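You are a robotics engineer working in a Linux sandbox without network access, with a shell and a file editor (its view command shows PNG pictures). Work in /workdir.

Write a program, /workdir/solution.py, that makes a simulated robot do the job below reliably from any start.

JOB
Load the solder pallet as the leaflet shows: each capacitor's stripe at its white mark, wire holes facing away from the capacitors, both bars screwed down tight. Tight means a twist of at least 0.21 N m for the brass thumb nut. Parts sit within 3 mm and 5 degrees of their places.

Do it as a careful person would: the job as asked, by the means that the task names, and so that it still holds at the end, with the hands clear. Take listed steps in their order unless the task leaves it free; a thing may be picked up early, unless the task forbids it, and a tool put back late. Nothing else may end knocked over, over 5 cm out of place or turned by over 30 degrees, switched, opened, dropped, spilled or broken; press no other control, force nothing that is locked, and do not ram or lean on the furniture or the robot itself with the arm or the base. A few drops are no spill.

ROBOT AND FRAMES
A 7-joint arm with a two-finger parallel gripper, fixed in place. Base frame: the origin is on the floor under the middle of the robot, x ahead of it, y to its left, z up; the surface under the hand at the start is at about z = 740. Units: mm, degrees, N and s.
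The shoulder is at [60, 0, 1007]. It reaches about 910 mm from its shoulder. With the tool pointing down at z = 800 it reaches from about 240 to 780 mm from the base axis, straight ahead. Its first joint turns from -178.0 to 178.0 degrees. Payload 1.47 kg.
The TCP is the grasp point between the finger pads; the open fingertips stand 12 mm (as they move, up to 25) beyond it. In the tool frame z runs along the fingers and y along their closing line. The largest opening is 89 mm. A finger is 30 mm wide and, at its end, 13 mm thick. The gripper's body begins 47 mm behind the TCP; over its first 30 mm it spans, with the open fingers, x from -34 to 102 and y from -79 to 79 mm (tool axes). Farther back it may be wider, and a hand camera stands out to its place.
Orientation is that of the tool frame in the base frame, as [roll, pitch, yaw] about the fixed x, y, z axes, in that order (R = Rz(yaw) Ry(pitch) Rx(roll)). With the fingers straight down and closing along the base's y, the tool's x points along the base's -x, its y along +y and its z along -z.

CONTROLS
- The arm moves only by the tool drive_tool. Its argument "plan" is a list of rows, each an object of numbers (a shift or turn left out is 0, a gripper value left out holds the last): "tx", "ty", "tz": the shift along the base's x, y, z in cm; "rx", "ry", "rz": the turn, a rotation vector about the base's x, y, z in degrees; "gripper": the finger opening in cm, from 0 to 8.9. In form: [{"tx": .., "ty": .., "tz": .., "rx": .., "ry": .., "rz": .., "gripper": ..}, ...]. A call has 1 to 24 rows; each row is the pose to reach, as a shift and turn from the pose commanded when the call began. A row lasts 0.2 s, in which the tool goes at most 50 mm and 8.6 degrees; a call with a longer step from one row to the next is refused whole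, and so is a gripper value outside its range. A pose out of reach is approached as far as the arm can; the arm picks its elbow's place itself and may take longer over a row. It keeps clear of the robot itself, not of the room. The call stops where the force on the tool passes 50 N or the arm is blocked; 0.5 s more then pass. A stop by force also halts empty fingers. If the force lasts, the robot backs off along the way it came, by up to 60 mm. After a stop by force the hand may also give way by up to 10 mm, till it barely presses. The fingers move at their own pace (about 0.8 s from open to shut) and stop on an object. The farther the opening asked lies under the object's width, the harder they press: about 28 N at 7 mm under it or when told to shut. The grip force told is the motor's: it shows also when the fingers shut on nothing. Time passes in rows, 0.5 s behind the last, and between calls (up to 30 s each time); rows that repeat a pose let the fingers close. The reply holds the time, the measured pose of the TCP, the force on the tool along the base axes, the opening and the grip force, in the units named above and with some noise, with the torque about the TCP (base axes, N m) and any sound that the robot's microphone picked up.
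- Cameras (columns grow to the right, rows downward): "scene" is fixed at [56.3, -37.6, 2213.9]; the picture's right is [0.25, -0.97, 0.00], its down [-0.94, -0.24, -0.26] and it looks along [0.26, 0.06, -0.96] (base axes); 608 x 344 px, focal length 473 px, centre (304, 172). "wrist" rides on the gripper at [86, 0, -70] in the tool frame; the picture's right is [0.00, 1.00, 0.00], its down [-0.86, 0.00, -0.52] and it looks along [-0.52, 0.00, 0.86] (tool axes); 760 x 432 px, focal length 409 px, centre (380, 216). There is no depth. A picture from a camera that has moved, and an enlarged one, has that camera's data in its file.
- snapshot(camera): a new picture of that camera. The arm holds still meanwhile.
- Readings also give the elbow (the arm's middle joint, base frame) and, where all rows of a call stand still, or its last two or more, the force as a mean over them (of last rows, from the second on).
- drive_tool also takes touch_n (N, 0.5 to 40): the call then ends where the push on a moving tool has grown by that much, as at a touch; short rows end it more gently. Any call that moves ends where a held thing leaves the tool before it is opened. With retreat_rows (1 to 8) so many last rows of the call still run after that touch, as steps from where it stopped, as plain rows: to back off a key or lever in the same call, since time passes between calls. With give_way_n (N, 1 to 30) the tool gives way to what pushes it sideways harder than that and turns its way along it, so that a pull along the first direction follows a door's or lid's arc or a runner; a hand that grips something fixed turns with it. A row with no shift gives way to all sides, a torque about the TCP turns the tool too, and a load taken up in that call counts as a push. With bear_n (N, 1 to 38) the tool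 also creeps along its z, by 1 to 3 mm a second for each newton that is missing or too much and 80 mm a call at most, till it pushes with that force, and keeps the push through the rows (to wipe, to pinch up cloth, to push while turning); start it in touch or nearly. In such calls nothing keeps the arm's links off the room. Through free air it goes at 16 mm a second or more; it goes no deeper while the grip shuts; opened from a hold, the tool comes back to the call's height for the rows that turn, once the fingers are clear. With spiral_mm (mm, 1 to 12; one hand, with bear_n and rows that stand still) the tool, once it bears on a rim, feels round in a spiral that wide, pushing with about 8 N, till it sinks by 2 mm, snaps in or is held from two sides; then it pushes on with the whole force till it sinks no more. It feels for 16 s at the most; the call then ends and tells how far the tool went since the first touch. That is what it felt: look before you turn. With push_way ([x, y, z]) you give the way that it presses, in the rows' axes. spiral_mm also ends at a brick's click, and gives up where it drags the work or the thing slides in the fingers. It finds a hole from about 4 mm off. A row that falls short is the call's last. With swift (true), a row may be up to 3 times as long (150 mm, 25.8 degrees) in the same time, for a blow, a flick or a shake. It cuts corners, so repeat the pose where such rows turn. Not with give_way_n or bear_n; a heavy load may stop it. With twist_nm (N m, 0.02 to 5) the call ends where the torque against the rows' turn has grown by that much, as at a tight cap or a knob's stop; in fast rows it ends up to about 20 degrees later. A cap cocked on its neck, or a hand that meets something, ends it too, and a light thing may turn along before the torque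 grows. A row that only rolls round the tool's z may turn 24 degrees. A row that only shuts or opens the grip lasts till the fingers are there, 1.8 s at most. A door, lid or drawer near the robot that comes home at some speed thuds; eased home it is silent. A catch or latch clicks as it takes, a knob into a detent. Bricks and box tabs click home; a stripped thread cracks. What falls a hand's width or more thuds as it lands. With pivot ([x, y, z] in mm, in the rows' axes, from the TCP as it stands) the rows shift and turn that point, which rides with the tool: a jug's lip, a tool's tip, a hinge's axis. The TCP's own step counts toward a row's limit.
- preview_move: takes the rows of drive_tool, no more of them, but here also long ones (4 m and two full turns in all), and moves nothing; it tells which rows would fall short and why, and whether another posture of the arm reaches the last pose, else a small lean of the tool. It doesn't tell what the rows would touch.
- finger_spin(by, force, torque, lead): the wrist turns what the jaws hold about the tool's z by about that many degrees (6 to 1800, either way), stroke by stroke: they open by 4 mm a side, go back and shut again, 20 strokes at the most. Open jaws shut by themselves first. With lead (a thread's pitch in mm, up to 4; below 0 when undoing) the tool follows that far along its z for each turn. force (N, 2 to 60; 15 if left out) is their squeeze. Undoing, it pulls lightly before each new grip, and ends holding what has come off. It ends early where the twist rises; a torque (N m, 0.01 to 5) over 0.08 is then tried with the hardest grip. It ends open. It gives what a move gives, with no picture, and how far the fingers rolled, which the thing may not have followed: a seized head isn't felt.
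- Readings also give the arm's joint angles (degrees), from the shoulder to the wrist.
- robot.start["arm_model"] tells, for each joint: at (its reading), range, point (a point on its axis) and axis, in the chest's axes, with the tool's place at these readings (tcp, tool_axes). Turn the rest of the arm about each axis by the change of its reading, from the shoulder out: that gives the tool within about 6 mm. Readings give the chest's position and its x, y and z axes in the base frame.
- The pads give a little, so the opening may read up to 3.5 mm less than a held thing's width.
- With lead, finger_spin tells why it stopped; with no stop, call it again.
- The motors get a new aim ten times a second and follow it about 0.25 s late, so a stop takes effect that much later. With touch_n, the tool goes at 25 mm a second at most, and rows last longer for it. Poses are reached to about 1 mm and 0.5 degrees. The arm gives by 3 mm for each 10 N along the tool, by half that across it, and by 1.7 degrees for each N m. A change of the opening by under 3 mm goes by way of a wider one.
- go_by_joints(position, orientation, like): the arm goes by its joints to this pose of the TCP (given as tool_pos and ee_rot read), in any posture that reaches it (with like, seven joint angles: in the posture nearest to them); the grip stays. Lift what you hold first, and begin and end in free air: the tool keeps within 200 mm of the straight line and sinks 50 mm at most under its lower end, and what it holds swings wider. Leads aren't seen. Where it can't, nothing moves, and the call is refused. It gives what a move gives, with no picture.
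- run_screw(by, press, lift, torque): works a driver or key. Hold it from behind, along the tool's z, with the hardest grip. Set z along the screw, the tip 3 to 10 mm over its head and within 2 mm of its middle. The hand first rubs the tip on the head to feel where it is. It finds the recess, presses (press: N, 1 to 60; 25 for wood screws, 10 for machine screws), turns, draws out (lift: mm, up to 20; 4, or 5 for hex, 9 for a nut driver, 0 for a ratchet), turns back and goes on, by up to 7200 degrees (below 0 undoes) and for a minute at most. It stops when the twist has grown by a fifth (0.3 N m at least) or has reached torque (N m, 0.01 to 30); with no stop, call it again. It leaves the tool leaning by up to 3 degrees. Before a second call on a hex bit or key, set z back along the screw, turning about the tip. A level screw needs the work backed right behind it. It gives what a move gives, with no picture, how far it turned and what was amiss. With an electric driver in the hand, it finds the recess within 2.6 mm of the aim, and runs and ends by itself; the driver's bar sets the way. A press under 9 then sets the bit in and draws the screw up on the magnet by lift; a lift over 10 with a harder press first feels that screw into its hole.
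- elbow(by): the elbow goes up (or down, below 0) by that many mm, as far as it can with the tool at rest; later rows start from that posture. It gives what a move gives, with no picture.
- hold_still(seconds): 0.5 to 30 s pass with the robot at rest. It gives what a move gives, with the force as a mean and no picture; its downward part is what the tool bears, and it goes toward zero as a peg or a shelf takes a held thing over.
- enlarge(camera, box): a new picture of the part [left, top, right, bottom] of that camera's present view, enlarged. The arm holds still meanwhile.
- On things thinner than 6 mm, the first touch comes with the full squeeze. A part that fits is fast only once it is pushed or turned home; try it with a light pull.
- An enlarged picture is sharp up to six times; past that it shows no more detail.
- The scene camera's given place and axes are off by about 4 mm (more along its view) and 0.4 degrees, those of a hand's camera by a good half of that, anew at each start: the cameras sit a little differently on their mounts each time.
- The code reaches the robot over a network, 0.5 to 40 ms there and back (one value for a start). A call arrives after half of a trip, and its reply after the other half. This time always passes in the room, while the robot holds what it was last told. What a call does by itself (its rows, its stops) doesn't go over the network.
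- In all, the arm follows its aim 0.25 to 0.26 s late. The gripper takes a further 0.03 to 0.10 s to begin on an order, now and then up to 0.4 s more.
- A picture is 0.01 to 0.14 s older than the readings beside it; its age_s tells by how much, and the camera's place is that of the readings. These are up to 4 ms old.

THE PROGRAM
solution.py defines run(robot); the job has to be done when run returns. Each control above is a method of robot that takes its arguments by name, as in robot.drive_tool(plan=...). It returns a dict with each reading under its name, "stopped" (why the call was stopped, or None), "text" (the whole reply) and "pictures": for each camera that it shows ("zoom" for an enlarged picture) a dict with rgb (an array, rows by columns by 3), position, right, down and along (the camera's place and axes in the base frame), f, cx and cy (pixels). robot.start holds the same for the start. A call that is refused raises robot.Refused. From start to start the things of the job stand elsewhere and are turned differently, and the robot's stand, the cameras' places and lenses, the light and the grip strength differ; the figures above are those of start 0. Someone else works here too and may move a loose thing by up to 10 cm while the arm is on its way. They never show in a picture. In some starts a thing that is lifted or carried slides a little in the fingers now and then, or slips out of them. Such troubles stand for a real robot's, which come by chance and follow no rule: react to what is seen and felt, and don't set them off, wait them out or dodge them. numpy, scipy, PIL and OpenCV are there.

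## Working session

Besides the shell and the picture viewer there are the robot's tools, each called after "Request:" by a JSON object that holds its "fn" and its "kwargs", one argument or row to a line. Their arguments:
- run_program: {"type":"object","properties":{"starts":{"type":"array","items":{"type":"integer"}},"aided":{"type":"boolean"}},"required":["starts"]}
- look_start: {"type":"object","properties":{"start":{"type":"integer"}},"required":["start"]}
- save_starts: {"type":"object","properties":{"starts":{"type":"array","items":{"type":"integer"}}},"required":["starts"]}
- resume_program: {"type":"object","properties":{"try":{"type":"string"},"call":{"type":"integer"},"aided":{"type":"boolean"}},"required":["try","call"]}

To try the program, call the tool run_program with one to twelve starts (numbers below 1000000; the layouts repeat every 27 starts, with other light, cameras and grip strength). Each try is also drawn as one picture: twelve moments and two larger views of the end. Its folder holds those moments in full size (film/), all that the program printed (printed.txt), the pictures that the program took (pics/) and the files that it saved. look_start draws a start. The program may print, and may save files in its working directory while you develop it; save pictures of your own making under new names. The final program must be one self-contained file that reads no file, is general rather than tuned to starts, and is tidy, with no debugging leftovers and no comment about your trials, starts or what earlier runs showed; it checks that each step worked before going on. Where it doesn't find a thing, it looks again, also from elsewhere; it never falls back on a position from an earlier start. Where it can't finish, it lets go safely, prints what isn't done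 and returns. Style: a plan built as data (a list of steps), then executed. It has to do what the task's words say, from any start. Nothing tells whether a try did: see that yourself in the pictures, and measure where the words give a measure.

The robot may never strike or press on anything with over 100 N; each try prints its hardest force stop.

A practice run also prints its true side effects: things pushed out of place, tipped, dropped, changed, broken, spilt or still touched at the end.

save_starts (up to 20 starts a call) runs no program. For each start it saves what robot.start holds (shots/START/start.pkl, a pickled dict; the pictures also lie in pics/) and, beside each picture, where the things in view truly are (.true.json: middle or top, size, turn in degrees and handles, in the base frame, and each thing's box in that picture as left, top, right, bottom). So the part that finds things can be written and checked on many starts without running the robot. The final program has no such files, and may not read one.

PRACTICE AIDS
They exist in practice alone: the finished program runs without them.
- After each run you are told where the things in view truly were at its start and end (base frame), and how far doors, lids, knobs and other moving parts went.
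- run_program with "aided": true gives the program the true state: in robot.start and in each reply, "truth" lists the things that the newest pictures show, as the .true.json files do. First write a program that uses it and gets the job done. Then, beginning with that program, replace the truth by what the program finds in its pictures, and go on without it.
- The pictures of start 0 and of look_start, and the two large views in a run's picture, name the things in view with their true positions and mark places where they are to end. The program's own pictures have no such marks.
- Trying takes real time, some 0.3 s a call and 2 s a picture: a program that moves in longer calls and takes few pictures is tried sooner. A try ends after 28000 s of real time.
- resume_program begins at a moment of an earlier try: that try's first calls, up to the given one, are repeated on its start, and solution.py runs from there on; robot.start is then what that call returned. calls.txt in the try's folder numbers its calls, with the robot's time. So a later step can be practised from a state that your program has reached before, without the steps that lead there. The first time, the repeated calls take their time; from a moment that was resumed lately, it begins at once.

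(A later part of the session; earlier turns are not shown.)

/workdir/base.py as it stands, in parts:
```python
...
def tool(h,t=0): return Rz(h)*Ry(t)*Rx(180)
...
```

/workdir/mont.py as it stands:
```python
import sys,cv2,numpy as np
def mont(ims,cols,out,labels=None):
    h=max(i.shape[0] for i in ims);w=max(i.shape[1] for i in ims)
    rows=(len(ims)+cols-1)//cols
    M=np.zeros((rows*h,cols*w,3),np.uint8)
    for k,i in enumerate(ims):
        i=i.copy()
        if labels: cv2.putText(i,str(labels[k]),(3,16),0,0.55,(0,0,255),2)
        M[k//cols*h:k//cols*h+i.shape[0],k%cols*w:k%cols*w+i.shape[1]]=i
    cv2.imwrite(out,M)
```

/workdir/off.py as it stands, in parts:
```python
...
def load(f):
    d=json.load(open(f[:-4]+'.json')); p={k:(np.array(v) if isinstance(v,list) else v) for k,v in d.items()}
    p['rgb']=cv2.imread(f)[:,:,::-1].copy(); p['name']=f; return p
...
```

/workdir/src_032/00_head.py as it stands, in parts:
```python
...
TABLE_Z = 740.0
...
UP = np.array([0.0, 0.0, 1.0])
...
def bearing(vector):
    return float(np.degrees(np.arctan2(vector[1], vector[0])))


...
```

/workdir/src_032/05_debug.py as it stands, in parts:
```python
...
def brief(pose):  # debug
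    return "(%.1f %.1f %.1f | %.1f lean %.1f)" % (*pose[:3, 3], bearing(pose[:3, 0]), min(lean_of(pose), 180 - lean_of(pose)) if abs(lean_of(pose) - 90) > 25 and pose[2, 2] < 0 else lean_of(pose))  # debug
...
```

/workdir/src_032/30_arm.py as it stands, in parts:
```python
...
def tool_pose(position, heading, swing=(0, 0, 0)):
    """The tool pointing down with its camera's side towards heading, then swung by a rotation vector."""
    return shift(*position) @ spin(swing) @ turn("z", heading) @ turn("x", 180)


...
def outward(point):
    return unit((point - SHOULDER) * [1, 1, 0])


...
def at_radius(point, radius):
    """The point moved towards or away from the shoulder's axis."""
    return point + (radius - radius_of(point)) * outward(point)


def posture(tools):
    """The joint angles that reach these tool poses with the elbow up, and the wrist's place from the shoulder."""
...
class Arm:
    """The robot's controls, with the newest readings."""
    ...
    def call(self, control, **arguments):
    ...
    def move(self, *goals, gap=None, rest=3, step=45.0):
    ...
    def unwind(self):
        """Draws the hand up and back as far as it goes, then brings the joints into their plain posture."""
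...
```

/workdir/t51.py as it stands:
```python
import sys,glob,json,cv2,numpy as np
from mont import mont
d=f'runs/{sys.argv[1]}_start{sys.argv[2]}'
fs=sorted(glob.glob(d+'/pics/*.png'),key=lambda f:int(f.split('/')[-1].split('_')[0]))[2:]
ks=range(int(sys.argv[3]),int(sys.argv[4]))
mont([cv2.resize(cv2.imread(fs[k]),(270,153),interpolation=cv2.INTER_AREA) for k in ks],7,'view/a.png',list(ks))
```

```bash
cd /workdir && awk '{ if ($2>690) print }' runs/032_start232/calls.txt | awk '{k=$4; if (k==p) {n++} else { if (p!="") print first, p, "x" n; first=$1" "$2; n=1; p=k}} END {print first,p,"x" n}' | head -70; ls runs/032_start232; ls runs/032_start232/pics | tail -8; cat src/30_arm.py
```

```text
451 694.1 drive_tool x1
452 694.1 enlarge x1
453 697.7 drive_tool x1
454 697.7 enlarge x1
455 698.6 elbow x1
456 702.7 drive_tool x1
457 702.7 enlarge x1
458 705.3 preview_move x2
460 706.2 drive_tool x1
461 707.2 elbow x1
462 712.9 drive_tool x306
calls.txt
film
film.png
pics
printed.txt
solution.py
495_zoom.json
495_zoom.png
499_zoom.json
499_zoom.png
501_zoom.json
501_zoom.png
504_zoom.json
504_zoom.png


# ---------------------------------------------------------------- the arm

def tool_pose(position, heading, swing=(0, 0, 0)):
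    """The tool pointing down with its camera's side towards heading, then swung by a rotation vector."""
    return shift(*position) @ spin(swing) @ turn("z", heading) @ turn("x", 180)


def heading_and_swing(pose):
    swing = unit(np.cross(-UP, pose[:3, 2])) * (180 - lean_of(pose))
    return bearing((spin(-swing) @ pose)[:3, 0]), swing


def outward(point):
    return unit((point - SHOULDER) * [1, 1, 0])


def radius_of(point):
    return norm((point - SHOULDER)[:2])


def at_radius(point, radius):
    """The point moved towards or away from the shoulder's axis."""
    return point + (radius - radius_of(point)) * outward(point)


def posture(tools):
    """The joint angles that reach these tool poses with the elbow up, and the wrist's place from the shoulder."""
    along, upper, lower = tools[..., :3, 2], 297.7, 351.2
    forearm = flange = tools[..., :3, 3] - 247 * along - SHOULDER
    for _ in range(4):
        aside = unit(forearm - along * dot(forearm, along))
        wrist = flange - 76 * aside
        out, span = unit(wrist * [1, 1, 0]), np.sqrt(dot(wrist, wrist))
        rise = np.arcsin(wrist[..., 2:] / span)
        at_shoulder, at_wrist = (np.arccos(((span ** 2 + a * a - b * b) / (2 * span * a)).clip(-1, 1))
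                                 for a, b in ((upper, lower), (lower, upper)))
        pitch = rise - at_wrist - np.radians(12.75)
        forearm = out * np.cos(pitch) + UP * np.sin(pitch)
    hinge, second = unit(np.cross(forearm, along)), 79.85 - np.degrees(rise + at_shoulder)
    joints = [angle_about(UP, np.array([1, 0, 0]), out), second, 0 * second, 90 - np.degrees(pitch) - second,
              angle_about(forearm, np.cross(UP, out), hinge), angle_about(hinge, forearm, along),
              angle_about(along, aside, tools[..., :3, 0])]
    return np.concatenate(joints, -1), wrist


def strain(tools, leeway=0):
    """What each tool pose costs the arm; infinite if the wrist is too far out, on the robot or nearly straight."""
    joints, wrist = posture(tools)
    span, bend, roll = np.linalg.norm(wrist, axis=-1), joints[..., 5], abs(joints[..., 6])
    flange = tools[..., :3, 3] - 247 * tools[..., :3, 2] - SHOULDER
    possible = ((span < 642 + leeway / 5) & (np.linalg.norm(flange[..., :2], axis=-1) > 195 - leeway)
                & (joints[..., 3] < 178 + leeway / 5) & (abs(joints[..., 4]) < 110 + leeway) & (bend > 15 - leeway / 3))
    cost = (np.interp(span, (620, 637, 642), (0, 2, 6)) + np.interp(bend, (15, 26), (3, 0))
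            + np.interp(roll, (150, 180), (0, 2)))
    return np.where(possible, cost, np.inf)


def in_reach(tools, leeway=0):
    return np.isfinite(strain(tools, leeway))


def easiest_heading(pose):
    """The heading at which the last joint would stand in the middle of its range."""
    out = bearing(pose[:3, 3] - SHOULDER)
    return out + wrap(heading_and_swing(pose)[0] + posture(pose)[0][6] - out)


def rows_for(poses, start, gap=None):
    rows, turned = [], np.zeros(3)
    for pose in poses:
        short = turn_between(start, pose)
        turned = min(short, short - 360 * unit(short), key=lambda vector: norm(vector - turned))
        values = [*(pose[:3, 3] - start[:3, 3]) / 10, *turned]
        rows.append(dict(zip(("tx", "ty", "tz", "rx", "ry", "rz"), map(float, values))))
        if gap is not None:
            rows[-1]["gripper"] = float(np.clip(gap, 0, 89)) / 10
    return rows


class Arm:
    """The robot's controls, with the newest readings."""

    def __init__(self, robot):
        self.robot, self.fell_short = robot, False
        self.note(robot.start)

    def note(self, reply):
        self.joints, self.gap = reply["joint angles"], reply["finger_gap"]
        self.tool = shift(*reply["tool_pos"])
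        self.tool[:3, :3] = Rotation.from_euler("xyz", reply["ee_rot"], degrees=True).as_matrix()

    def call(self, control, **arguments):
        try:
            reply = getattr(self.robot, control)(**arguments)
        except self.robot.Refused as refusal:
            raise Trouble(f"{control} was refused: {refusal}") from refusal
        if "tool_pos" in reply and "joint angles" in reply:
            self.note(reply)
        debug_call(self, control, arguments, reply)  # debug
        return reply

    def drive(self, poses, gap=None, **how):
        """Drives through the poses; gives the reason if it was stopped on the way."""
        start = self.tool
        while poses:
            chunk, poses = poses[:24], poses[24:]
            stopped = self.call("drive_tool", plan=rows_for(chunk, start, gap), **how)["stopped"]
            if stopped:
                return stopped
            start = chunk[-1]
        return None

    def route(self, goals, step=45.0, turn_step=7.5, dwell=0):
        """Poses on straight lines through the goals, turning the way that the last joint allows."""
        poses, start = [], self.tool
        heading, swing = heading_and_swing(start)
        free = easiest_heading(start) - self.joints[6]
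        heading = free + wrap(heading - free)
        for goal in goals:
            new_heading, new_swing = heading_and_swing(goal)
            new_heading = heading + wrap(new_heading - heading)
            easiest = easiest_heading(goal)
            if abs(new_heading - easiest) > 182:
                new_heading = easiest + wrap(new_heading - easiest)
            way, turning, swinging = goal[:3, 3] - start[:3, 3], new_heading - heading, new_swing - swing
            count = int(max(norm(way) / step, np.hypot(turning, norm(swinging)) / turn_step)) + 1
            poses += [tool_pose(start[:3, 3] + t * way, heading + t * turning, swing + t * swinging)
                      for t in (np.arange(1, count + 1 + dwell) / count).clip(0, 1)]
            start, heading, swing = goal, new_heading, new_swing
        return poses

    def move(self, *goals, gap=None, rest=3, step=45.0):
        poses = self.route(goals, step, dwell=1)
        stopped = self.drive(poses + poses[-1:] * (rest - 1), gap)
        if stopped:
            raise Trouble(f"the arm was {stopped}")
        self.fell_short = norm(self.tool[:3, 3] - goals[-1][:3, 3]) > 12 or norm(turn_between(self.tool, goals[-1])) > 6
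        if self.fell_short:
            raise Trouble("the arm fell short")

    def is_contorted(self):
        return self.fell_short or abs(self.joints[2]) > 70 or abs(self.joints[4]) > 130 or self.joints[5] < 3

    def unwind(self):
        """Draws the hand up and back as far as it goes, then brings the joints into their plain posture."""
        point = at_radius(self.tool[:3, 3], 420) * [1, 1, 0] + (TABLE_Z + 280) * UP
        for goal in (self.tool[:3, 3] + np.clip(point[2] - self.tool[2, 3], 0, 110) * UP, point):
            way = goal - self.tool[:3, 3]
            self.drive([shift(*part * way) @ self.tool for part in np.linspace(0, 1, int(norm(way) / 40) + 2)[1:]])
        home, self.fell_short = tool_pose(point, bearing(outward(point))), False
        self.call("go_by_joints", position=point.tolist(), like=posture(home)[0].tolist(),
                  orientation=Rotation.from_matrix(home[:3, :3]).as_euler("xyz", degrees=True).tolist())

    def settle(self, goal, within=0.35):
        """Corrects the position that the last move left; small turns would only stir the joints."""
        for _ in range(5):
            miss = goal[:3, 3] - self.tool[:3, 3]
            if norm(miss * [1, 1, 0.4]) < within:
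                break
            self.drive([shift(*miss) @ self.tool] * 3)

    def feel(self, way, force, step=1.5):
        """Shifts the tool slowly; tells whether a touch ended the move."""
        parts = np.linspace(0, 1, int(norm(way) / step) + 2)[1:]
        return self.drive([shift(*part * way) @ self.tool for part in parts], touch_n=force) is not None

    def set_gap(self, gap):
        self.drive([self.tool] * 2, gap)

    def reaches(self, *goals):
        poses = self.route(goals, 200, 40)
        return len(poses) > 24 or "would fall short" not in self.call("preview_move", plan=rows_for(poses, self.tool))
```

```bash
cd /workdir && cat src/40_pilot.py src/44_hand.py
```

```text
# ---------------------------------------------------------------- getting about

FLIGHT_LEVELS = TABLE_Z + np.array([56.0, 84.0, 120.0, 180.0, 280.0])
RIGHTINGS = ((0, []), (40, [(300, 600)]), (80, [(450, 450)]))  # a cost, and the radii at which the hand is righted

Hold = namedtuple("Hold", "thing pose width")  # the part's pose in the tool's frame


def ways_between(starts, goal, points):
    """Ways across, over the first poses and on to over a goal, the lowest and straightest first."""
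    def righted(pose, bounds):
        position = at_radius(pose[:3, 3], np.clip(radius_of(pose[:3, 3]), *bounds))
        return tool_pose(position, heading_and_swing(pose)[0])

    start = starts[-1]
    halfway, ahead = (start + goal)[:3, 3] / 2, outward(start[:3, 3]) + outward(goal[:3, 3])
    past_robot = radius_of(halfway) < 250 and norm(ahead) < 1.6
    bypass = [tool_pose(SHOULDER * [1, 1, 0] + 380 * unit(ahead) + halfway[2] * UP, bearing(ahead))] * past_robot
    choices = sorted(product(FLIGHT_LEVELS, RIGHTINGS, RIGHTINGS), key=lambda item: item[0] + item[1][0] + item[2][0])
    for level, (_, first), (_, last) in choices:
        stops = [*starts, *(righted(start, bounds) for bounds in first), *bypass,
                 *(righted(goal, bounds) for bounds in last), goal]
        yield [shift(z=max(0, level - carry(stop, points)[:, 2].min())) @ stop for stop in stops]


class Pilot:
    """Takes the hand, and what it holds, from place to place."""

    def __init__(self, robot):
        self.arm = Arm(robot)
        self.eye = Eye(self.arm)
        self.scene = Scene()
        self.hold = None

    def outline(self, gap):
        """Points on the hand, as it is and opened to gap, and on what it holds; in the tool's frame."""
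        points = [hand_points(min(opening, 30), opening) for opening in {self.arm.gap, gap or self.arm.gap}]
        if self.hold:
            points.append(carry(self.hold.pose, self.hold.thing.kind.shape.points[::3]))
        return np.vstack(points)

    def travel(self, goal, gap=None, keep_clear=False):
        """Goes up, across and down to a pose by a low way that is clear; with keep_clear it may stay higher."""
        arm, points = self.arm, self.outline(gap)
        heights = cv2.dilate(self.scene.heights(self.hold and self.hold.thing), np.ones((21, 21))) + 10
        heights = np.maximum(heights, FLIGHT_LEVELS[0] - 3)

        def is_clear(poses):
            placed = np.array([carry(pose, points) for pose in poses])
            return (placed[..., 2] > heights_at(heights, placed)).all()

        if arm.is_contorted():
            arm.unwind()
        for _ in range(20 * keep_clear):
            if not is_clear([goal]):
                goal = shift(z=8) @ goal
        way, least, starts, here = None, np.inf, [arm.tool], arm.tool[:3, 3]
        if self.hold and self.scene.inland(here) < 75:  # a part is not carried along the table's edge
            starts.append(shift(*self.scene.drawn_inland(here, 110) - here) @ arm.tool)
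            log("  INLAND", brief(starts[0]), brief(starts[1]))  # debug
        for stops in ways_between(starts, goal, points):
            across = np.array(arm.route(stops, 12)[len(arm.route(stops[:1], 12)) - 1:])
            unreached = (~in_reach(across, 10)).sum()
            if unreached < least and is_clear(across):
                way, least = stops, unreached
            if least == 0:
                break
        if way is None:
            log("  no way", brief(arm.tool), brief(goal))  # debug
            raise Trouble("there is no clear way for the hand")
        if least: log("  UNREACHED", least, brief(arm.tool), brief(goal))  # debug
        strayed, step = abs(arm.joints[2]) > 30, 30 if self.hold else 45
        if (strayed or gap is not None) and norm(way[0] - arm.tool) > 1:
            arm.move(way[0], rest=1, step=step)
        if strayed:
            arm.call("elbow", by=300)
        distinct = [pose for pose, after in zip(way, way[1:] + [goal]) if norm(pose - after) > 0.01]
        arm.move(*distinct, goal, gap=gap, step=step)

    def look_from(self, tool):
        self.travel(tool, 89, keep_clear=True)
        return self.eye.look()

    def view(self, point, distance, heading, straight_down=False):
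        return self.look_from(self.eye.pose_to_see(np.asarray(point, float), distance, heading, straight_down))


# ---------------------------------------------------------------- taking and leaving

HOVER = 60.0  # this far behind a grasp, the part lies in the middle of the picture
GLARE = 0.7  # a held part is known for what it is, so its colours count for little


def way_out(tool):
    """The steepest way up between the pads."""
    return unit(UP - tool[:3, 1] * tool[2, 1])


def fit_in_hand(shape, pose, picture):
    """The best fit of a held part that may have slid down, or else turned, between the pads: (score, pose)."""
    closing, out = picture.tool[:3, 1], way_out(picture.tool)
    axes, pivot = np.stack([np.cross(closing, out), closing, out], 1), carry(picture.tool, (0, 0, 15))

    def fitted(start, spread, reach):
        found = refine(shape, start, [picture], spread, axes, reach)
        return score_of(shape, found, [picture], glare=GLARE) - 0.004 * norm(turn_between(pose, found)), found

    best = best_of(fitted(shift(*-depth * out) @ pose, (0.4, 0.2, 3, 0, 1, 0), 1.5) for depth in np.arange(0, 13, 2))
    if best[0] < 0.7:
        slips = [*product((-5, 0, 5), (0, 4, 8), (-20, -8, 0, 8, 20)), *product((0,), range(12, 31, 3), (0,))]
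        starts = [shift(*axes @ (aside, 0, -depth)) @ turned_about(pose, pivot, angle * closing)
                  for aside, depth, angle in slips]
        score, found = best_of(fitted(start, (3, 0.2, 3, 0, 8, 0), 3) for start in starts)
        best = best_of([best, (score - 0.03, found)])
    return best


class Hand(Scout):
    """Takes parts, keeps track of them between the fingers and sets them down."""

    def best_move(self, thing, seats):
        """The best move for a part that the arm can follow."""
        refused = []
        for move in moves_for(self.scene, thing, seats, self.arm.tool):
            tools = [thing.pose @ move.grasp.entry, move.goal @ move.grasp.tool]
            if any(norm(turn_between(tool, other)) < 6 and norm(tool - other) < 15
                   for tool, other in product(tools, refused + thing.tried)):
                continue
            log("  move", move.cost, move.grasp.width, brief(tools[0]), "->", brief(tools[1]))  # debug
            beyond = [tool for tool in tools if not is_plain(tool) and not self.arm.reaches(shift(z=40) @ tool, tool)]
            refused += beyond
            if not beyond:
                return move
            if len(refused) > 30:
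                break
        thing.tried = []
        raise Trouble(f"there is no way to take the {thing.kind.name}")

    def approach(self, thing, seats):
        """Measures a part from behind the grasp that it seems to call for."""
        tools = []
        with suppress(Trouble):
            tools.append(thing.pose @ self.best_move(thing, seats).grasp.entry @ shift(z=-HOVER))
        self.hover_over(thing, *tools)
        self.examine(thing)

    def take(self, thing, grasp):
        """Shuts the fingers on a part, and sees how it stands between them."""
        arm, shape, tool = self.arm, thing.kind.shape, thing.pose @ grasp.entry
        out = way_out(tool)
        fingertips = (carry(tool, hand_points(grasp.width, 0)) @ out).min()
        above = (carry(thing.pose, shape.vertices) @ out).max() - fingertips + 4
        self.travel(shift(*out * above) @ tool, grasp.width + SPARE_OPENING)
        arm.settle(shift(*out * above) @ tool, 0.7)
        arm.feel(-out * above, 6, 4)
        thing.tried.append(tool)
        if (arm.tool[:3, 3] - tool[:3, 3]) @ out > 2.5:
            raise Trouble(f"something is in the fingers' way at the {thing.kind.name}")
        arm.set_gap(grasp.width - 8)
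        if abs(arm.gap - grasp.width) > 3:
            arm.set_gap(grasp.width + SPARE_OPENING)
            raise Trouble(f"the fingers did not shut on the {thing.kind.name}")
        pose = inverse(arm.tool) @ tool @ inverse(grasp.tool)
        pose[1, 3] -= carry(pose @ grasp.tool, (0, 0, 15))[1]
        if lean_of(arm.tool @ pose) < 3:
            picture = self.eye.look_closely(carry(thing.pose, shape.vertices), 6)
            others = self.scene.bodies(thing.middle, thing)
            spread = (1, 1, 0, 0, 0, 1.5 if thing.kind.period else 0)
            seen = refine(shape, arm.tool @ pose, [picture], spread, reach=1.5, others=others)
            log("  in hand", score_of(shape, seen, [picture], others), (inverse(picture.tool) @ seen - pose)[:3, 3], turn_between(arm.tool @ pose, seen))  # debug
            pose = inverse(picture.tool) @ seen
        return Hold(thing, pose, grasp.width)

    def pick_up(self, thing, grasp):
        self.hold = self.take(thing, grasp)
        self.arm.move(shift(z=8) @ self.arm.tool, rest=1, step=8)

    def holds(self):
        return self.hold is not None and abs(self.arm.gap - self.hold.width) < 4

    def check_hold(self, goal):
        """Sees whether the part has moved between the pads, and whether it can still be brought to its goal."""
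        thing, pose, width = self.hold
        if not self.holds():
            raise Trouble(f"the {thing.kind.name} has slipped out")
        shape = thing.kind.shape
        picture = self.eye.look_closely(carry(self.arm.tool @ pose, shape.vertices), 12)
        thing.pose = picture.tool @ pose
        before = score_of(shape, thing.pose, [picture], glare=GLARE)
        score, seen = fit_in_hand(shape, thing.pose, picture)
        pixels = picture.project(carry(seen, shape.vertices)) - picture.project(carry(thing.pose, shape.vertices))
        moved = abs(pixels).max() / picture.scale(thing.middle)
        log("  hold", before, score, moved, (inverse(picture.tool) @ seen - pose)[:3, 3], turn_between(thing.pose, seen) @ picture.tool[:3, :3], "was", pose[:3].ravel())  # debug
        if moved > 0.6 and score > before + 0.08:
            log("  SLID")  # debug
            thing.pose, self.hold = seen, Hold(thing, inverse(picture.tool) @ seen, width)
            if np.isinf(Room(self.scene.heights(without=thing)).costs([goal @ inverse(self.hold.pose)], [width])[0]):
                raise Trouble(f"the {thing.kind.name} has turned too far in the fingers")

    def let_go(self):
        """Opens the fingers and draws back to where the part can be seen."""
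        thing, pose, width = self.hold
        thing.pose, thing.studied, thing.tried, self.hold = self.arm.tool @ pose, False, [], None
        self.arm.set_gap(width + SPARE_OPENING)
        self.arm.move(shift(*way_out(self.arm.tool) * HOVER) @ self.arm.tool, step=20)

    def set_down(self, goal, slack=10):
        """Lowers the held part onto the table till it touches, at most slack mm early."""
        arm, thing = self.arm, self.hold.thing
        self.travel(shift(z=45) @ goal @ inverse(self.hold.pose))
        self.check_hold(goal)
        tool = goal @ inverse(self.hold.pose)
        arm.move(shift(z=45) @ tool, rest=1)
        if not arm.feel(-33 * UP, 4, 4):
            arm.feel(-20 * UP, 4)
        if arm.tool[2, 3] > tool[2, 3] + slack:
            raise Trouble(f"the spot for the {thing.kind.name} is not free")
        self.let_go()
        rest, yaw = (goal, 0) if lean_of(goal) > 60 else (UPRIGHT, bearing(goal[:3, 0]))
        thing.pose = resting(thing.kind.shape, rest, yaw, thing.middle * [1, 1, 0] + TABLE_Z * UP)
        thing.laid = abs(goal[2, 2]) < 0.5

    def resting_places(self):
        """Poses on the table for the held part: as upright as can be, else just as it hangs in the hand."""
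        thing, pose, width = self.hold
        kind, room = thing.kind, Room(self.scene.heights(without=thing))
        grasps = [Grasp(inverse(pose), None, width, 0)]
        for rests in ([UPRIGHT], tipping_into(kind, [UPRIGHT]), kind.rests[1:]):
            yield from (move.goal for move in moves_to_table(self.scene, room, kind, rests, grasps))
        for spot, _ in free_spots(self.scene, room, kind):
            tool = tool_pose(spot, bearing(outward(spot)))
            yield shift(z=TABLE_Z - carry(tool, self.outline(None))[:, 2].min()) @ tool @ pose

    def put_aside(self):
        """Leaves the held part on a free spot."""
        tried = []
        while self.holds():
            untried = (goal for goal in self.resting_places() if all(norm(goal - other) > 40 for other in tried))
            goal = next(untried, None)
            if goal is None:
                raise Trouble(f"there is no free spot for the {self.hold.thing.kind.name}")
            tried.append(goal)
            with suppress(Trouble):
                self.set_down(goal, 10 if len(tried) == 1 else 45)

    def recover(self, point):
        """After a mishap near a point: frees the hand, finds what it has lost and looks at how things stand."""
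        self.put_aside()
        if self.hold:
            thing, self.hold, here = self.hold.thing, None, self.arm.tool[:3, 3]
            self.scene.things.remove(thing)
            back = (thing.middle - here) * [1, 1, 0]
            self.seek(thing.kind, self.scene.known(thing.kind) + 1, here + min(norm(back), 90) * unit(back))
        else:
            self.look_around(point)

    def withdraw(self):
        self.put_aside()
        self.hold = None
        self.travel(tool_pose((600, 0, TABLE_Z + 300), 0), 89)
```

```bash
cd /workdir && sed -n '425,470p' runs/032_start232/calls.txt | tr '\n' ';'; echo; tail -3 runs/032_start232/calls.txt; wc -l runs/032_start232/calls.txt; python - <<'E'
import glob,json
fs=sorted(glob.glob('runs/032_start232/pics/*.json'),key=lambda f:int(f.split('/')[-1].split('_')[0]))
print(len(fs))
for f in fs[-16:]:
    j=json.load(open(f)); print(f[-16:],j['position'],j['along'],j['right'])
E
python t51.py 032 232 $(( $(ls runs/032_start232/pics/*.png | wc -l) - 23 )) $(( $(ls runs/032_start232/pics/*.png | wc -l) - 2 )); ls runs/032_start232/film; cat build.py; cat src/05_debug.py
```

```text
425 655.7 s drive_tool;426 655.7 s enlarge;427 658.5 s drive_tool;428 659.6 s drive_tool;429 660.8 s drive_tool;430 662.1 s drive_tool;431 663.7 s drive_tool;432 663.7 s enlarge;433 664.8 s drive_tool;434 670.2 s drive_tool;435 674.7 s drive_tool;436 674.7 s enlarge;437 674.8 s snapshot;438 675.7 s drive_tool;439 676.9 s drive_tool;440 678.0 s drive_tool;441 679.1 s drive_tool;442 680.2 s drive_tool;443 681.3 s drive_tool;444 682.4 s drive_tool;445 685.1 s drive_tool;446 686.2 s drive_tool;447 687.9 s drive_tool;448 687.9 s enlarge;449 688.9 s preview_move;450 688.9 s preview_move;451 694.1 s drive_tool;452 694.1 s enlarge;453 697.7 s drive_tool;454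 697.7 s enlarge;455 698.6 s elbow;456 702.7 s drive_tool;457 702.7 s enlarge;458 705.3 s preview_move;459 705.3 s preview_move;460 706.2 s drive_tool;461 707.2 s elbow;462 712.9 s drive_tool;463 714.6 s drive_tool;464 715.7 s drive_tool;465 716.8 s drive_tool;466 718.0 s drive_tool;467 719.3 s drive_tool;468 720.5 s drive_tool;469 721.2 s drive_tool;470 722.5 s drive_tool;
765 1022.9 s drive_tool
766 1024.1 s drive_tool
767 1024.9 s drive_tool
767 runs/032_start232/calls.txt
104
cs/427_zoom.json [313.5, 296.8, 902.0] [-0.2881, 0.4296, -0.8558] [-0.834, -0.5516, 0.0038]
cs/437_zoom.json [310.1, 295.8, 843.5] [-0.2811, 0.4345, -0.8557] [-0.8432, -0.5377, 0.004]
cs/444_zoom.json [540.6, -87.3, 875.9] [-0.5169, 0.0001, -0.856] [-0.0024, -1.0, 0.0013]
s/445_wrist.json [540.6, -87.3, 876.0] [-0.5169, 0.0001, -0.856] [-0.0024, -1.0, 0.0013]
cs/452_zoom.json [538.3, -87.3, 916.5] [-0.5171, 0.0053, -0.8559] [-0.0116, -0.9999, 0.0008]
cs/454_zoom.json [502.2, 538.6, 902.9] [-0.0387, -0.516, -0.8557] [0.9964, -0.0851, 0.0062]
cs/460_zoom.json [504.1, 538.2, 842.2] [-0.0415, -0.5192, -0.8537] [0.9971, -0.0766, -0.0019]
cs/465_zoom.json [451.1, -440.3, 887.1] [-0.0005, 0.517, -0.856] [-1.0, 0.0002, 0.0007]
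cs/472_zoom.json [364.3, -347.3, 902.6] [0.5198, 0.0021, -0.8543] [-0.0033, 1.0, 0.0004]
cs/478_zoom.json [364.7, -347.3, 841.8] [0.52, -0.0019, -0.8542] [0.0052, 1.0, 0.001]
cs/483_zoom.json [345.8, 135.7, 875.4] [-0.0068, -0.5172, -0.8558] [0.9999, -0.0117, -0.0008]
s/484_wrist.json [345.9, 135.7, 875.5] [-0.0068, -0.5172, -0.8558] [0.9999, -0.0116, -0.0008]
cs/495_zoom.json [346.9, 136.0, 915.0] [-0.0016, -0.517, -0.856] [1.0, -0.0025, -0.0002]
cs/499_zoom.json [482.1, -322.9, 934.6] [-0.0894, 0.3079, -0.9472] [0.9561, 0.2929, 0.0049]
cs/501_zoom.json [417.4, -171.9, 912.3] [0.2329, -0.4609, -0.8564] [0.89, 0.4559, -0.0033]
cs/504_zoom.json [548.1, -214.6, 909.5] [-0.4598, -0.2379, -0.8556] [0.4565, -0.8897, 0.002]
00_0s.png
01_39s.png
02_89s.png
03_128s.png
04_186s.png
05_264s.png
06_331s.png
07_457s.png
08_634s.png
09_784s.png
10_915s.png
11_1025s.png
import glob,sys,re
final='final' in sys.argv
extra=[a for a in sys.argv[1:] if a.endswith('.py')]
fs=sorted(glob.glob('src/*.py'))
s=''.join(open(f).read() for f in fs if not(final and 'debug' in f))+''.join('\n\n'+open(f).read() for f in extra)
if final: s=''.join(l for l in s.splitlines(True) if not l.rstrip().endswith('# debug'))
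open('solution.py','w').write(s); compile(s,'solution.py','exec'); print(len(s.splitlines()),'lines')


import time as _time, pickle as _pickle  # debug
_log = open("log.txt", "w") if __name__ != "__offline__" else None  # debug
def log(*words):  # debug
    text = " ".join(np.array2string(np.round(w, 2), suppress_small=True, max_line_width=200) if isinstance(w, np.ndarray) else f"{w:.2f}" if isinstance(w, float) else str(w) for w in words)  # debug
    print(text, file=_log, flush=True)  # debug
def brief(pose):  # debug
    return "(%.1f %.1f %.1f | %.1f lean %.1f)" % (*pose[:3, 3], bearing(pose[:3, 0]), min(lean_of(pose), 180 - lean_of(pose)) if abs(lean_of(pose) - 90) > 25 and pose[2, 2] < 0 else lean_of(pose))  # debug
_calls = [0]  # debug
def debug_call(arm, control, arguments, reply):  # debug
    _calls[0] += 1  # debug
    extra = {k: v for k, v in arguments.items() if k not in ("plan", "box", "camera")}  # debug
    text = reply.get("text", "")  # debug
    sound = [line for line in text.splitlines() if "sound" in line or "hear" in line]  # debug
    log("   #%d" % _calls[0], reply.get("clock"), control, len(arguments.get("plan", [])), extra or "", brief(arm.tool), "gap", arm.gap, "F", reply.get("force"), "q", np.round(reply.get("joint angles", [0])).astype(int), reply.get("stopped") or "", sound or "", text.replace("\n", "; ") if control in ("finger_spin", "go_by_joints", "preview_move") or "spiral_mm" in arguments else "")  # debug
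```

View /workdir/view/a.png

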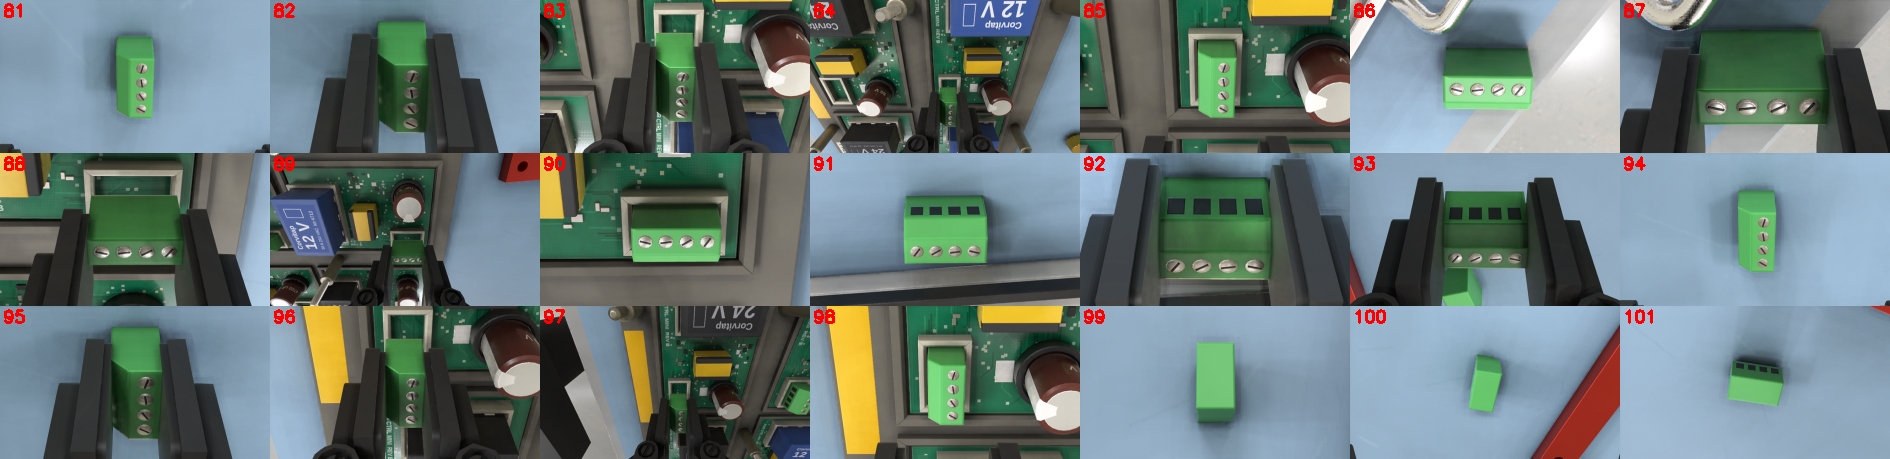

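```bash
cd /workdir && cat > x6.py <<'E'
def run(robot):
    arm = Arm(robot)
    print("joints", arm.joints, brief(arm.tool), arm.gap, robot.start.get("elbow"))
    try:
        arm.unwind()
        print("unwound", arm.joints, brief(arm.tool))
        return
    except Trouble as t:
        print(t, arm.joints, brief(arm.tool))
    point = at_radius(arm.tool[:3, 3], 420) * [1, 1, 0] + (TABLE_Z + 280) * UP
    home = tool_pose(point, bearing(outward(point)))
    print(posture(home)[0].round())
    r = arm.call("elbow", by=300); print(r["text"][:300], arm.joints)
    r = arm.call("elbow", by=300); print(arm.joints)
    try:
        arm.unwind(); print("unwound", arm.joints, brief(arm.tool))
    except Trouble as t:
        print(t, arm.joints, brief(arm.tool))
E
python build.py x6.py; grep -l "go_by_joints" runs/0*/calls.txt | wc -l;  grep -c "go_by_joints" runs/0[23]*/calls.txt | grep -v ":0"
```

```text
2187 lines
52
runs/020_start86/calls.txt:2
runs/020_start89/calls.txt:1
runs/020_start91/calls.txt:3
runs/020_start95/calls.txt:1
runs/020_start97/calls.txt:2
runs/020_start99/calls.txt:1
runs/021_start130/calls.txt:84
runs/021_start61/calls.txt:3
runs/021_start91/calls.txt:1
runs/022_start61/calls.txt:1
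runs/024_start61/calls.txt:1
runs/025_start109/calls.txt:1
runs/025_start120/calls.txt:1
runs/025_start121/calls.txt:1
runs/025_start123/calls.txt:1
runs/025_start61/calls.txt:1
runs/026_start122/calls.txt:1
runs/026_start124/calls.txt:1
runs/026_start129/calls.txt:1
runs/026_start132/calls.txt:1
runs/026_start138/calls.txt:3
runs/026_start139/calls.txt:1
runs/027_start145/calls.txt:1
runs/027_start148/calls.txt:1
runs/027_start158/calls.txt:2
runs/027_start160/calls.txt:1
runs/027_start163/calls.txt:1
runs/028_start158/calls.txt:1
runs/028_start168/calls.txt:1
runs/028_start169/calls.txt:1
runs/028_start179/calls.txt:1
runs/028_start186/calls.txt:1
runs/029_start179/calls.txt:1
runs/029_start188/calls.txt:1
runs/029_start191/calls.txt:1
runs/029_start192/calls.txt:1
runs/029_start197/calls.txt:1
runs/030_start207/calls.txt:1
runs/030_start208/calls.txt:1
runs/030_start209/calls.txt:2
runs/030_start215/calls.txt:3
runs/030_start216/calls.txt:1
runs/031_start224/calls.txt:1
runs/031_start226/calls.txt:1
runs/031_start229/calls.txt:1
runs/032_start232/calls.txt:2
runs/032_start233/calls.txt:1
runs/032_start234/calls.txt:1
```

Request:
{"fn": "resume_program", "kwargs": {
  "try": "032_start232",
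  "call": 468
}}

```text
start 232: the program ran to its end; ended at 724 s after 3 calls; force stops 0; side effects: none; picture: runs/033_start232/film.png
truly, at the start (base frame, mm): small circuit board middle [338.0, -393.0, 753.0], turned -93.0 degrees; small circuit board middle [324.0, -220.0, 753.0], turned -91.0 degrees; small circuit board middle [444.0, -404.0, 753.0], turned -90.0 degrees; small circuit board middle [432.0, -249.0, 753.0], turned -98.0 degrees; blue power relay middle [280.0, 452.0, 755.0], turned -23.0 degrees; blue power relay middle [653.0, 429.0, 755.0], turned 120.0 degrees; black power relay middle [401.0, 384.0, 767.0], turned -180.0 degrees; black power relay middle [671.0, 277.0, 755.0], turned -30.0 degrees; capacitor middle [527.0, 262.0, 767.0], turned -142.0 degrees; capacitor middle [492.0, 311.0, 767.0], turned -125.0 degrees; capacitor middle [460.0, 256.0, 767.0], turned -115.0 degrees; capacitor middle [358.0, 223.0, 767.0], turned -76.0 degrees; terminal block middle [497.0, 447.0, 750.0], turned 176.0 degrees; terminal block middle [581.0, -33.0, 750.0], turned 118.0 degrees; terminal block middle [268.0, 363.0, 750.0], turned -147.0 degrees; terminal block middle [289.0, 231.0, 750.0], turned 129.0 degrees
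truly, at the end (base frame, mm): small circuit board middle [372.0, 89.0, 764.0], turned -90.0 degrees; small circuit board middle [483.0, 89.0, 764.0], turned -90.0 degrees; small circuit board middle [372.0, -50.0, 764.0], turned -90.0 degrees; small circuit board middle [483.0, -49.0, 764.0], turned -90.0 degrees; blue power relay middle [483.0, 127.0, 768.0], turned 90.0 degrees; blue power relay middle [483.0, -11.0, 768.0], turned -90.0 degrees; black power relay middle [372.0, -11.0, 768.0], turned 90.0 degrees; black power relay middle [372.0, 127.0, 768.0], turned 90.0 degrees; capacitor middle [390.0, 49.0, 768.0], turned -90.0 degrees; capacitor middle [390.0, -88.0, 768.0], turned -90.0 degrees; capacitor middle [500.0, -88.0, 768.0], turned -89.0 degrees; capacitor middle [502.0, 50.0, 768.0], turned -86.0 degrees; terminal block middle [422.0, -344.0, 750.0], turned -108.0 degrees; terminal block middle [457.0, -88.0, 763.0], turned -90.0 degrees; hold-down bar middle [619.0, -306.0, 746.0], turned -15.0 degrees; hold-down bar middle [534.0, -291.0, 746.0], turned 5.0 degrees
joints [16.4, -34.2, -24.3, 145.5, -70.5, 63.5, 99.5] (418.5 -216.4 1044.7 | -73.0 lean 50.5) 5.3 [-53.8, -54.5, 1274.0]
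unwound [-29.7, -11.0, -1.3, 119.9, -0.1, 71.2, 0.4] (419.8 -217.3 1020.2 | -31.4 lean 0.1)
```

```bash
cd /workdir && python - <<'E'
import cv2
from mont import mont
ims=[cv2.imread(f'runs/032_start232/film/{n}.png') for n in ('08_634s','09_784s','11_1025s')]+[cv2.imread(sorted(__import__('glob').glob('runs/033_start232/film/*.png'))[0])]
print([i.shape for i in ims])
mont([cv2.resize(i,None,fx=1.3,fy=1.3) for i in ims],2,'view/a.png')
E
grep -n go_by runs/032_start232/calls.txt; python - <<'E'
import pickle
s=pickle.load(open('/workdir/shots/16/start.pkl','rb')); print(s['arm_model'], s['joint angles'])
E
grep -h "go_by_joints" -B1 runs/02[5-9]*/log.txt runs/030*/log.txt | grep -o "q \[[^]]*\]" | paste - - | head -50
```

```text
[(400, 640, 3), (400, 640, 3), (400, 640, 3), (400, 640, 3)]
338:338 512.6 s go_by_joints
347:347 523.0 s go_by_joints
{'at': [-41.03, -13.26, 6.79, 117.17, 1.61, 76.0, 145.18], 'range': [[-175.0, 175.0], [-116.0, 118.0], [-175.0, 175.0], [-3.0, 181.0], [-175.0, 175.0], [-95.0, 178.0], [-175.0, 175.0]], 'point': [[60.0, 0.0, 0.0], [60.0, 0.0, 0.0], [9.3, 44.1, 285.2], [51.7, 15.5, 297.1], [341.2, -183.1, 289.5], [341.2, -183.1, 289.5], [403.6, -226.5, 192.5]], 'axis': [[0.0, 0.0, 1.0], [0.6565, 0.7544, 0.0], [-0.173, 0.1505, 0.9734], [0.565, 0.8246, -0.0271], [0.7967, -0.5539, -0.2419], [0.5708, 0.8211, 0.0001], [0.0001, 0.0001, -1.0]], 'slides': [False, False, False, False, False, False, False], 'tcp': [403.6, -226.5, 42.7], 'tool_axes': [[-1.0, -0.0002, -0.0001], [-0.0002, 1.0, 0.0001], [0.0001, 0.0001, -1.0]]} [-41.0, -13.3, 6.8, 117.2, 1.6, 76.0, 145.2]
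q [  97   51 -115  148  -18   35   84]	q [-29 -11  -4 120   0  71   0]
q [ 12 -31 -53 133   5  55 -71]	q [-31 -11  -4 120  -1  71   1]
q [  90  -29 -102   94  -33  110   -9]	q [-33 -11  -4 120  -1  71   1]
q [  97   40 -120  132    9   56   60]	q [-24 -11  -1 120   0  71   0]
q [-24 -35 -34 150  38  34 -82]	q [-45 -11  -2 120   0  71   0]
q [  82   57 -116  116   50   95  136]	q [  1 -11  -3 120  -1  71   1]
q [ -1 -42 -60 133 -10  56 -59]	q [-57 -11  -2 120   0  71   0]
q [  92   55 -116  132   27   59   44]	q [-20 -12   0 120   0  71   0]
q [ 115   29 -125  133  -19   56   88]	q [-20 -11  -1 120   0  71   0]
q [ 86 -56 -64 132 -27  59 -46]	q [ 19 -11   0 120   0  71   0]
q [ 85 -54 -64 132 -24  59 -47]	q [ 20 -11  -1 120   0  71   0]
q [ 73 -59 -65 132 -30  62 -43]	q [  4 -11  -1 120   0  71   0]
q [  84   58 -117  142   26   46   40]	q [-35 -11  -2 120   0  71   0]
q [ 125   38 -115  118   34   82   89]	q [ 30 -11  -2 120   0  71   0]
q [  89   38 -122  134    4   54   63]	q [-36 -11  -1 120   0  71   0]
q [  5 -46 -62 133 -16  56 -55]	q [-52 -11  -5 120  -1  71   1]
q [ 15 -40 -58 134  -6  54 -62]	q [-37 -11  -2 120   0  71   0]
q [ 41 -23 -57 119 -19  75 137]	q [-26 -11   0 120   0  71   0]
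q [113 -26 -44 130 -51  75 104]	q [ 46 -11   1 120   0  71   0]
q [ 22 -47 -62 133 -16  56 -54]	q [-34 -11  -5 120  -1  71   1]
q [-73  26 120 119 -23  76 -34]	q [ 33 -11   3 120   0  71   0]
q [-29 -30  63 119  28  77  -7]	q [ 45 -11   2 120   0  71   0]
q [-67 -34  84 116 -11  76 -86]	q [  9 -11   1 120   0  71   0]
q [-22 -23  57 120  20  74 164]	q [ 42 -11   1 120   0  71   0]
q [ -4 -33 -54 134   3  54 -68]	q [-51 -11  -1 120   0  71   0]
q [  68   58 -115  133   30   60   42]	q [-41 -11  -2 120   0  71   0]
q [ 10 -37 -56 134  -2  54 -65]	q [-39 -11  -3 120  -1  71   1]
q [ 16 -32  52 134  -4  54  69]	q [ 60 -11   2 120   0  71  -1]
q [ -60  -25   59  119   22   75 -128]	q [  7 -11   2 120   0  71   0]
q [-89  25 121 120 -22  75 -79]	q [ 19 -11   4 120   1  71  -1]
q [-22 -25  59 120  22  75  15]	q [ 44 -11   3 120   0  71   0]
q [ 15 -50 -63 132 -20  58 -50]	q [-48 -11  -1 120   0  71   0]
q [ 17 -34 -54 134   2  54 -68]	q [-28 -11  -4 120  -1  71   1]
q [  75   39 -122  134    5   54   62]	q [-50 -11  -1 120   0  71   0]
q [ 16 -39 -58 138   6  49 108]	q [-28 -11  -4 120  -1  71   1]
q [ 24 -12   0 121   0  70  24]	q [ 26 -11  -1 120   0  71   1]
q [ -7 -32 -52 133   4  55 -70]	q [-52 -11  -1 120   0  71   0]
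```

View /workdir/view/a.png

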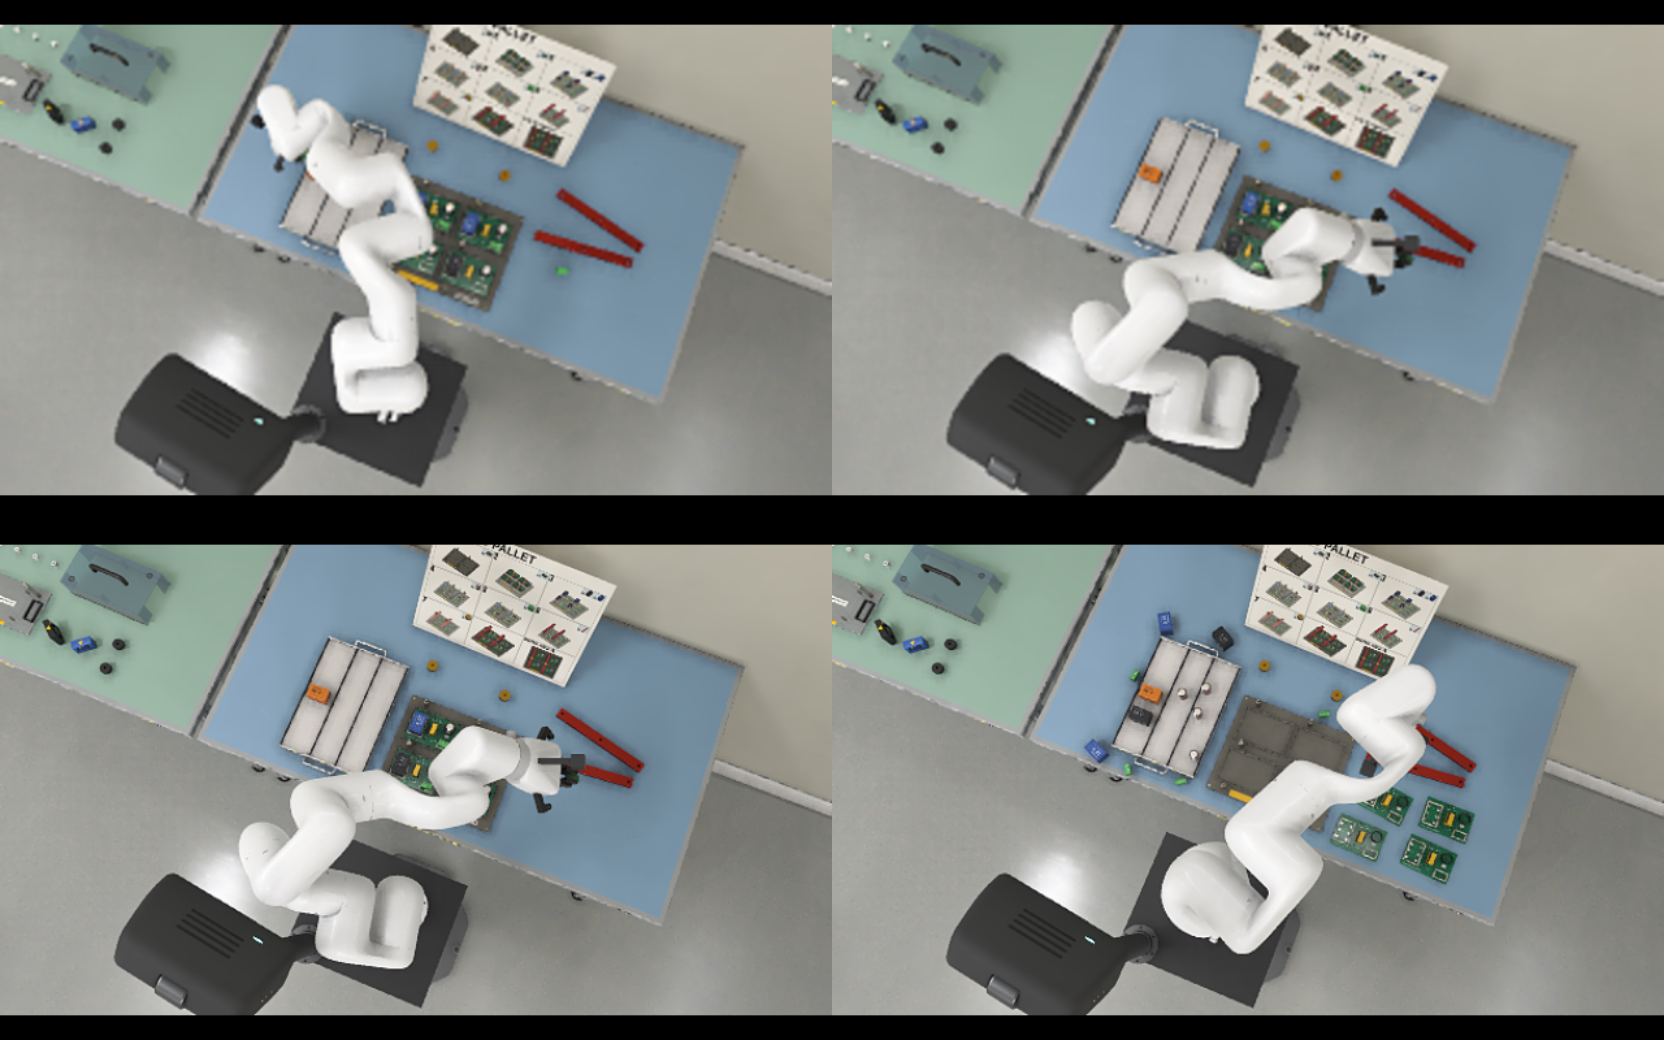

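```bash
cd /workdir && cat > x6.py <<'E'
def run(robot):
    arm = Arm(robot)
    def go(tool, like):
        arm.call("go_by_joints", position=tool[:3, 3].tolist(), like=list(map(float, like)),
                 orientation=Rotation.from_matrix(tool[:3, :3]).as_euler("xyz", degrees=True).tolist())
    point = np.array([420, -217, 1020.])
    tilted = tool_pose(point, -73, 50 * np.cross(np.array([np.cos(np.radians(-73)), np.sin(np.radians(-73)), 0]), UP))
    log("tilted", tilted[:3, 2], posture(tilted)[0])
    arm.unwind()
    for like in ([95, 55, -115, 135, -60, 60, 100], [110, 50, -125, 135, -90, 40, 130], [100, 60, -115, 140, 60, 60, -20], [130, 40, -150, 135, -90, 60, 100]):
        try:
            arm.move(tilted)
            j0 = np.array(arm.joints)
            for part in (.25, .5, .75, 1):
                with suppress(Trouble):
                    go(tilted, j0 + part * (np.array(like) - j0))
            log("AT", np.round(arm.joints), brief(arm.tool))
            try:
                arm.unwind(); log("UNWOUND", np.round(arm.joints)); continue
            except Trouble as t:
                log("REFUSED", t)
            p = at_radius(arm.tool[:3, 3], 420) * [1, 1, 0] + (TABLE_Z + 280) * UP
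            home = tool_pose(p, bearing(outward(p)))
            j0, plain = np.array(arm.joints), posture(arm.tool)[0]
            here = arm.tool
            for part in (1/3, 2/3, 1):
                try:
                    go(here, j0 + part * (plain - j0)); log("STEP", part, np.round(arm.joints))
                except Trouble as t:
                    log("STEP REFUSED", part, t)
            arm.unwind(); log("UNWOUND2", np.round(arm.joints))
        except Trouble as t:
            log("TROUBLE", t)
E
python build.py x6.py
```

```text
2202 lines
```

Request:
{"fn": "resume_program", "kwargs": {
  "try": "032_start232",
  "call": 3
}}

```text
start 232: the program ran to its end; ended at 74 s after 35 calls; force stops 0; side effects: none; picture: runs/034_start232/film.png
truly, at the start (base frame, mm): small circuit board middle [338.0, -393.0, 753.0], turned -93.0 degrees; small circuit board middle [324.0, -220.0, 753.0], turned -91.0 degrees; small circuit board middle [444.0, -404.0, 753.0], turned -90.0 degrees; small circuit board middle [432.0, -249.0, 753.0], turned -98.0 degrees; blue power relay middle [280.0, 452.0, 755.0], turned -23.0 degrees; blue power relay middle [653.0, 429.0, 755.0], turned 120.0 degrees; black power relay middle [401.0, 384.0, 767.0], turned -180.0 degrees; black power relay middle [671.0, 277.0, 755.0], turned -30.0 degrees; capacitor middle [527.0, 262.0, 767.0], turned -142.0 degrees; capacitor middle [492.0, 311.0, 767.0], turned -125.0 degrees; capacitor middle [460.0, 256.0, 767.0], turned -115.0 degrees; capacitor middle [358.0, 223.0, 767.0], turned -76.0 degrees; terminal block middle [497.0, 447.0, 750.0], turned 176.0 degrees; terminal block middle [581.0, -33.0, 750.0], turned 118.0 degrees; terminal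 block middle [268.0, 363.0, 750.0], turned -147.0 degrees; terminal block middle [289.0, 231.0, 750.0], turned 129.0 degrees
truly, at the end (base frame, mm): small circuit board middle [338.0, -393.0, 753.0], turned -93.0 degrees; small circuit board middle [324.0, -220.0, 753.0], turned -91.0 degrees; small circuit board middle [444.0, -404.0, 753.0], turned -90.0 degrees; small circuit board middle [432.0, -249.0, 753.0], turned -98.0 degrees; blue power relay middle [280.0, 452.0, 755.0], turned -23.0 degrees; blue power relay middle [653.0, 429.0, 755.0], turned 120.0 degrees; black power relay middle [401.0, 384.0, 767.0], turned -180.0 degrees; black power relay middle [671.0, 277.0, 755.0], turned -30.0 degrees; capacitor middle [527.0, 262.0, 767.0], turned -142.0 degrees; capacitor middle [492.0, 311.0, 767.0], turned -125.0 degrees; capacitor middle [460.0, 256.0, 767.0], turned -115.0 degrees; capacitor middle [358.0, 223.0, 767.0], turned -76.0 degrees; terminal block middle [497.0, 447.0, 750.0], turned 176.0 degrees; terminal block middle [581.0, -33.0, 750.0], turned 118.0 degrees; terminal block middle [268.0, 363.0, 750.0], turned -147.0 degrees; terminal block middle [289.0, 231.0, 750.0], turned 129.0 degrees
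```

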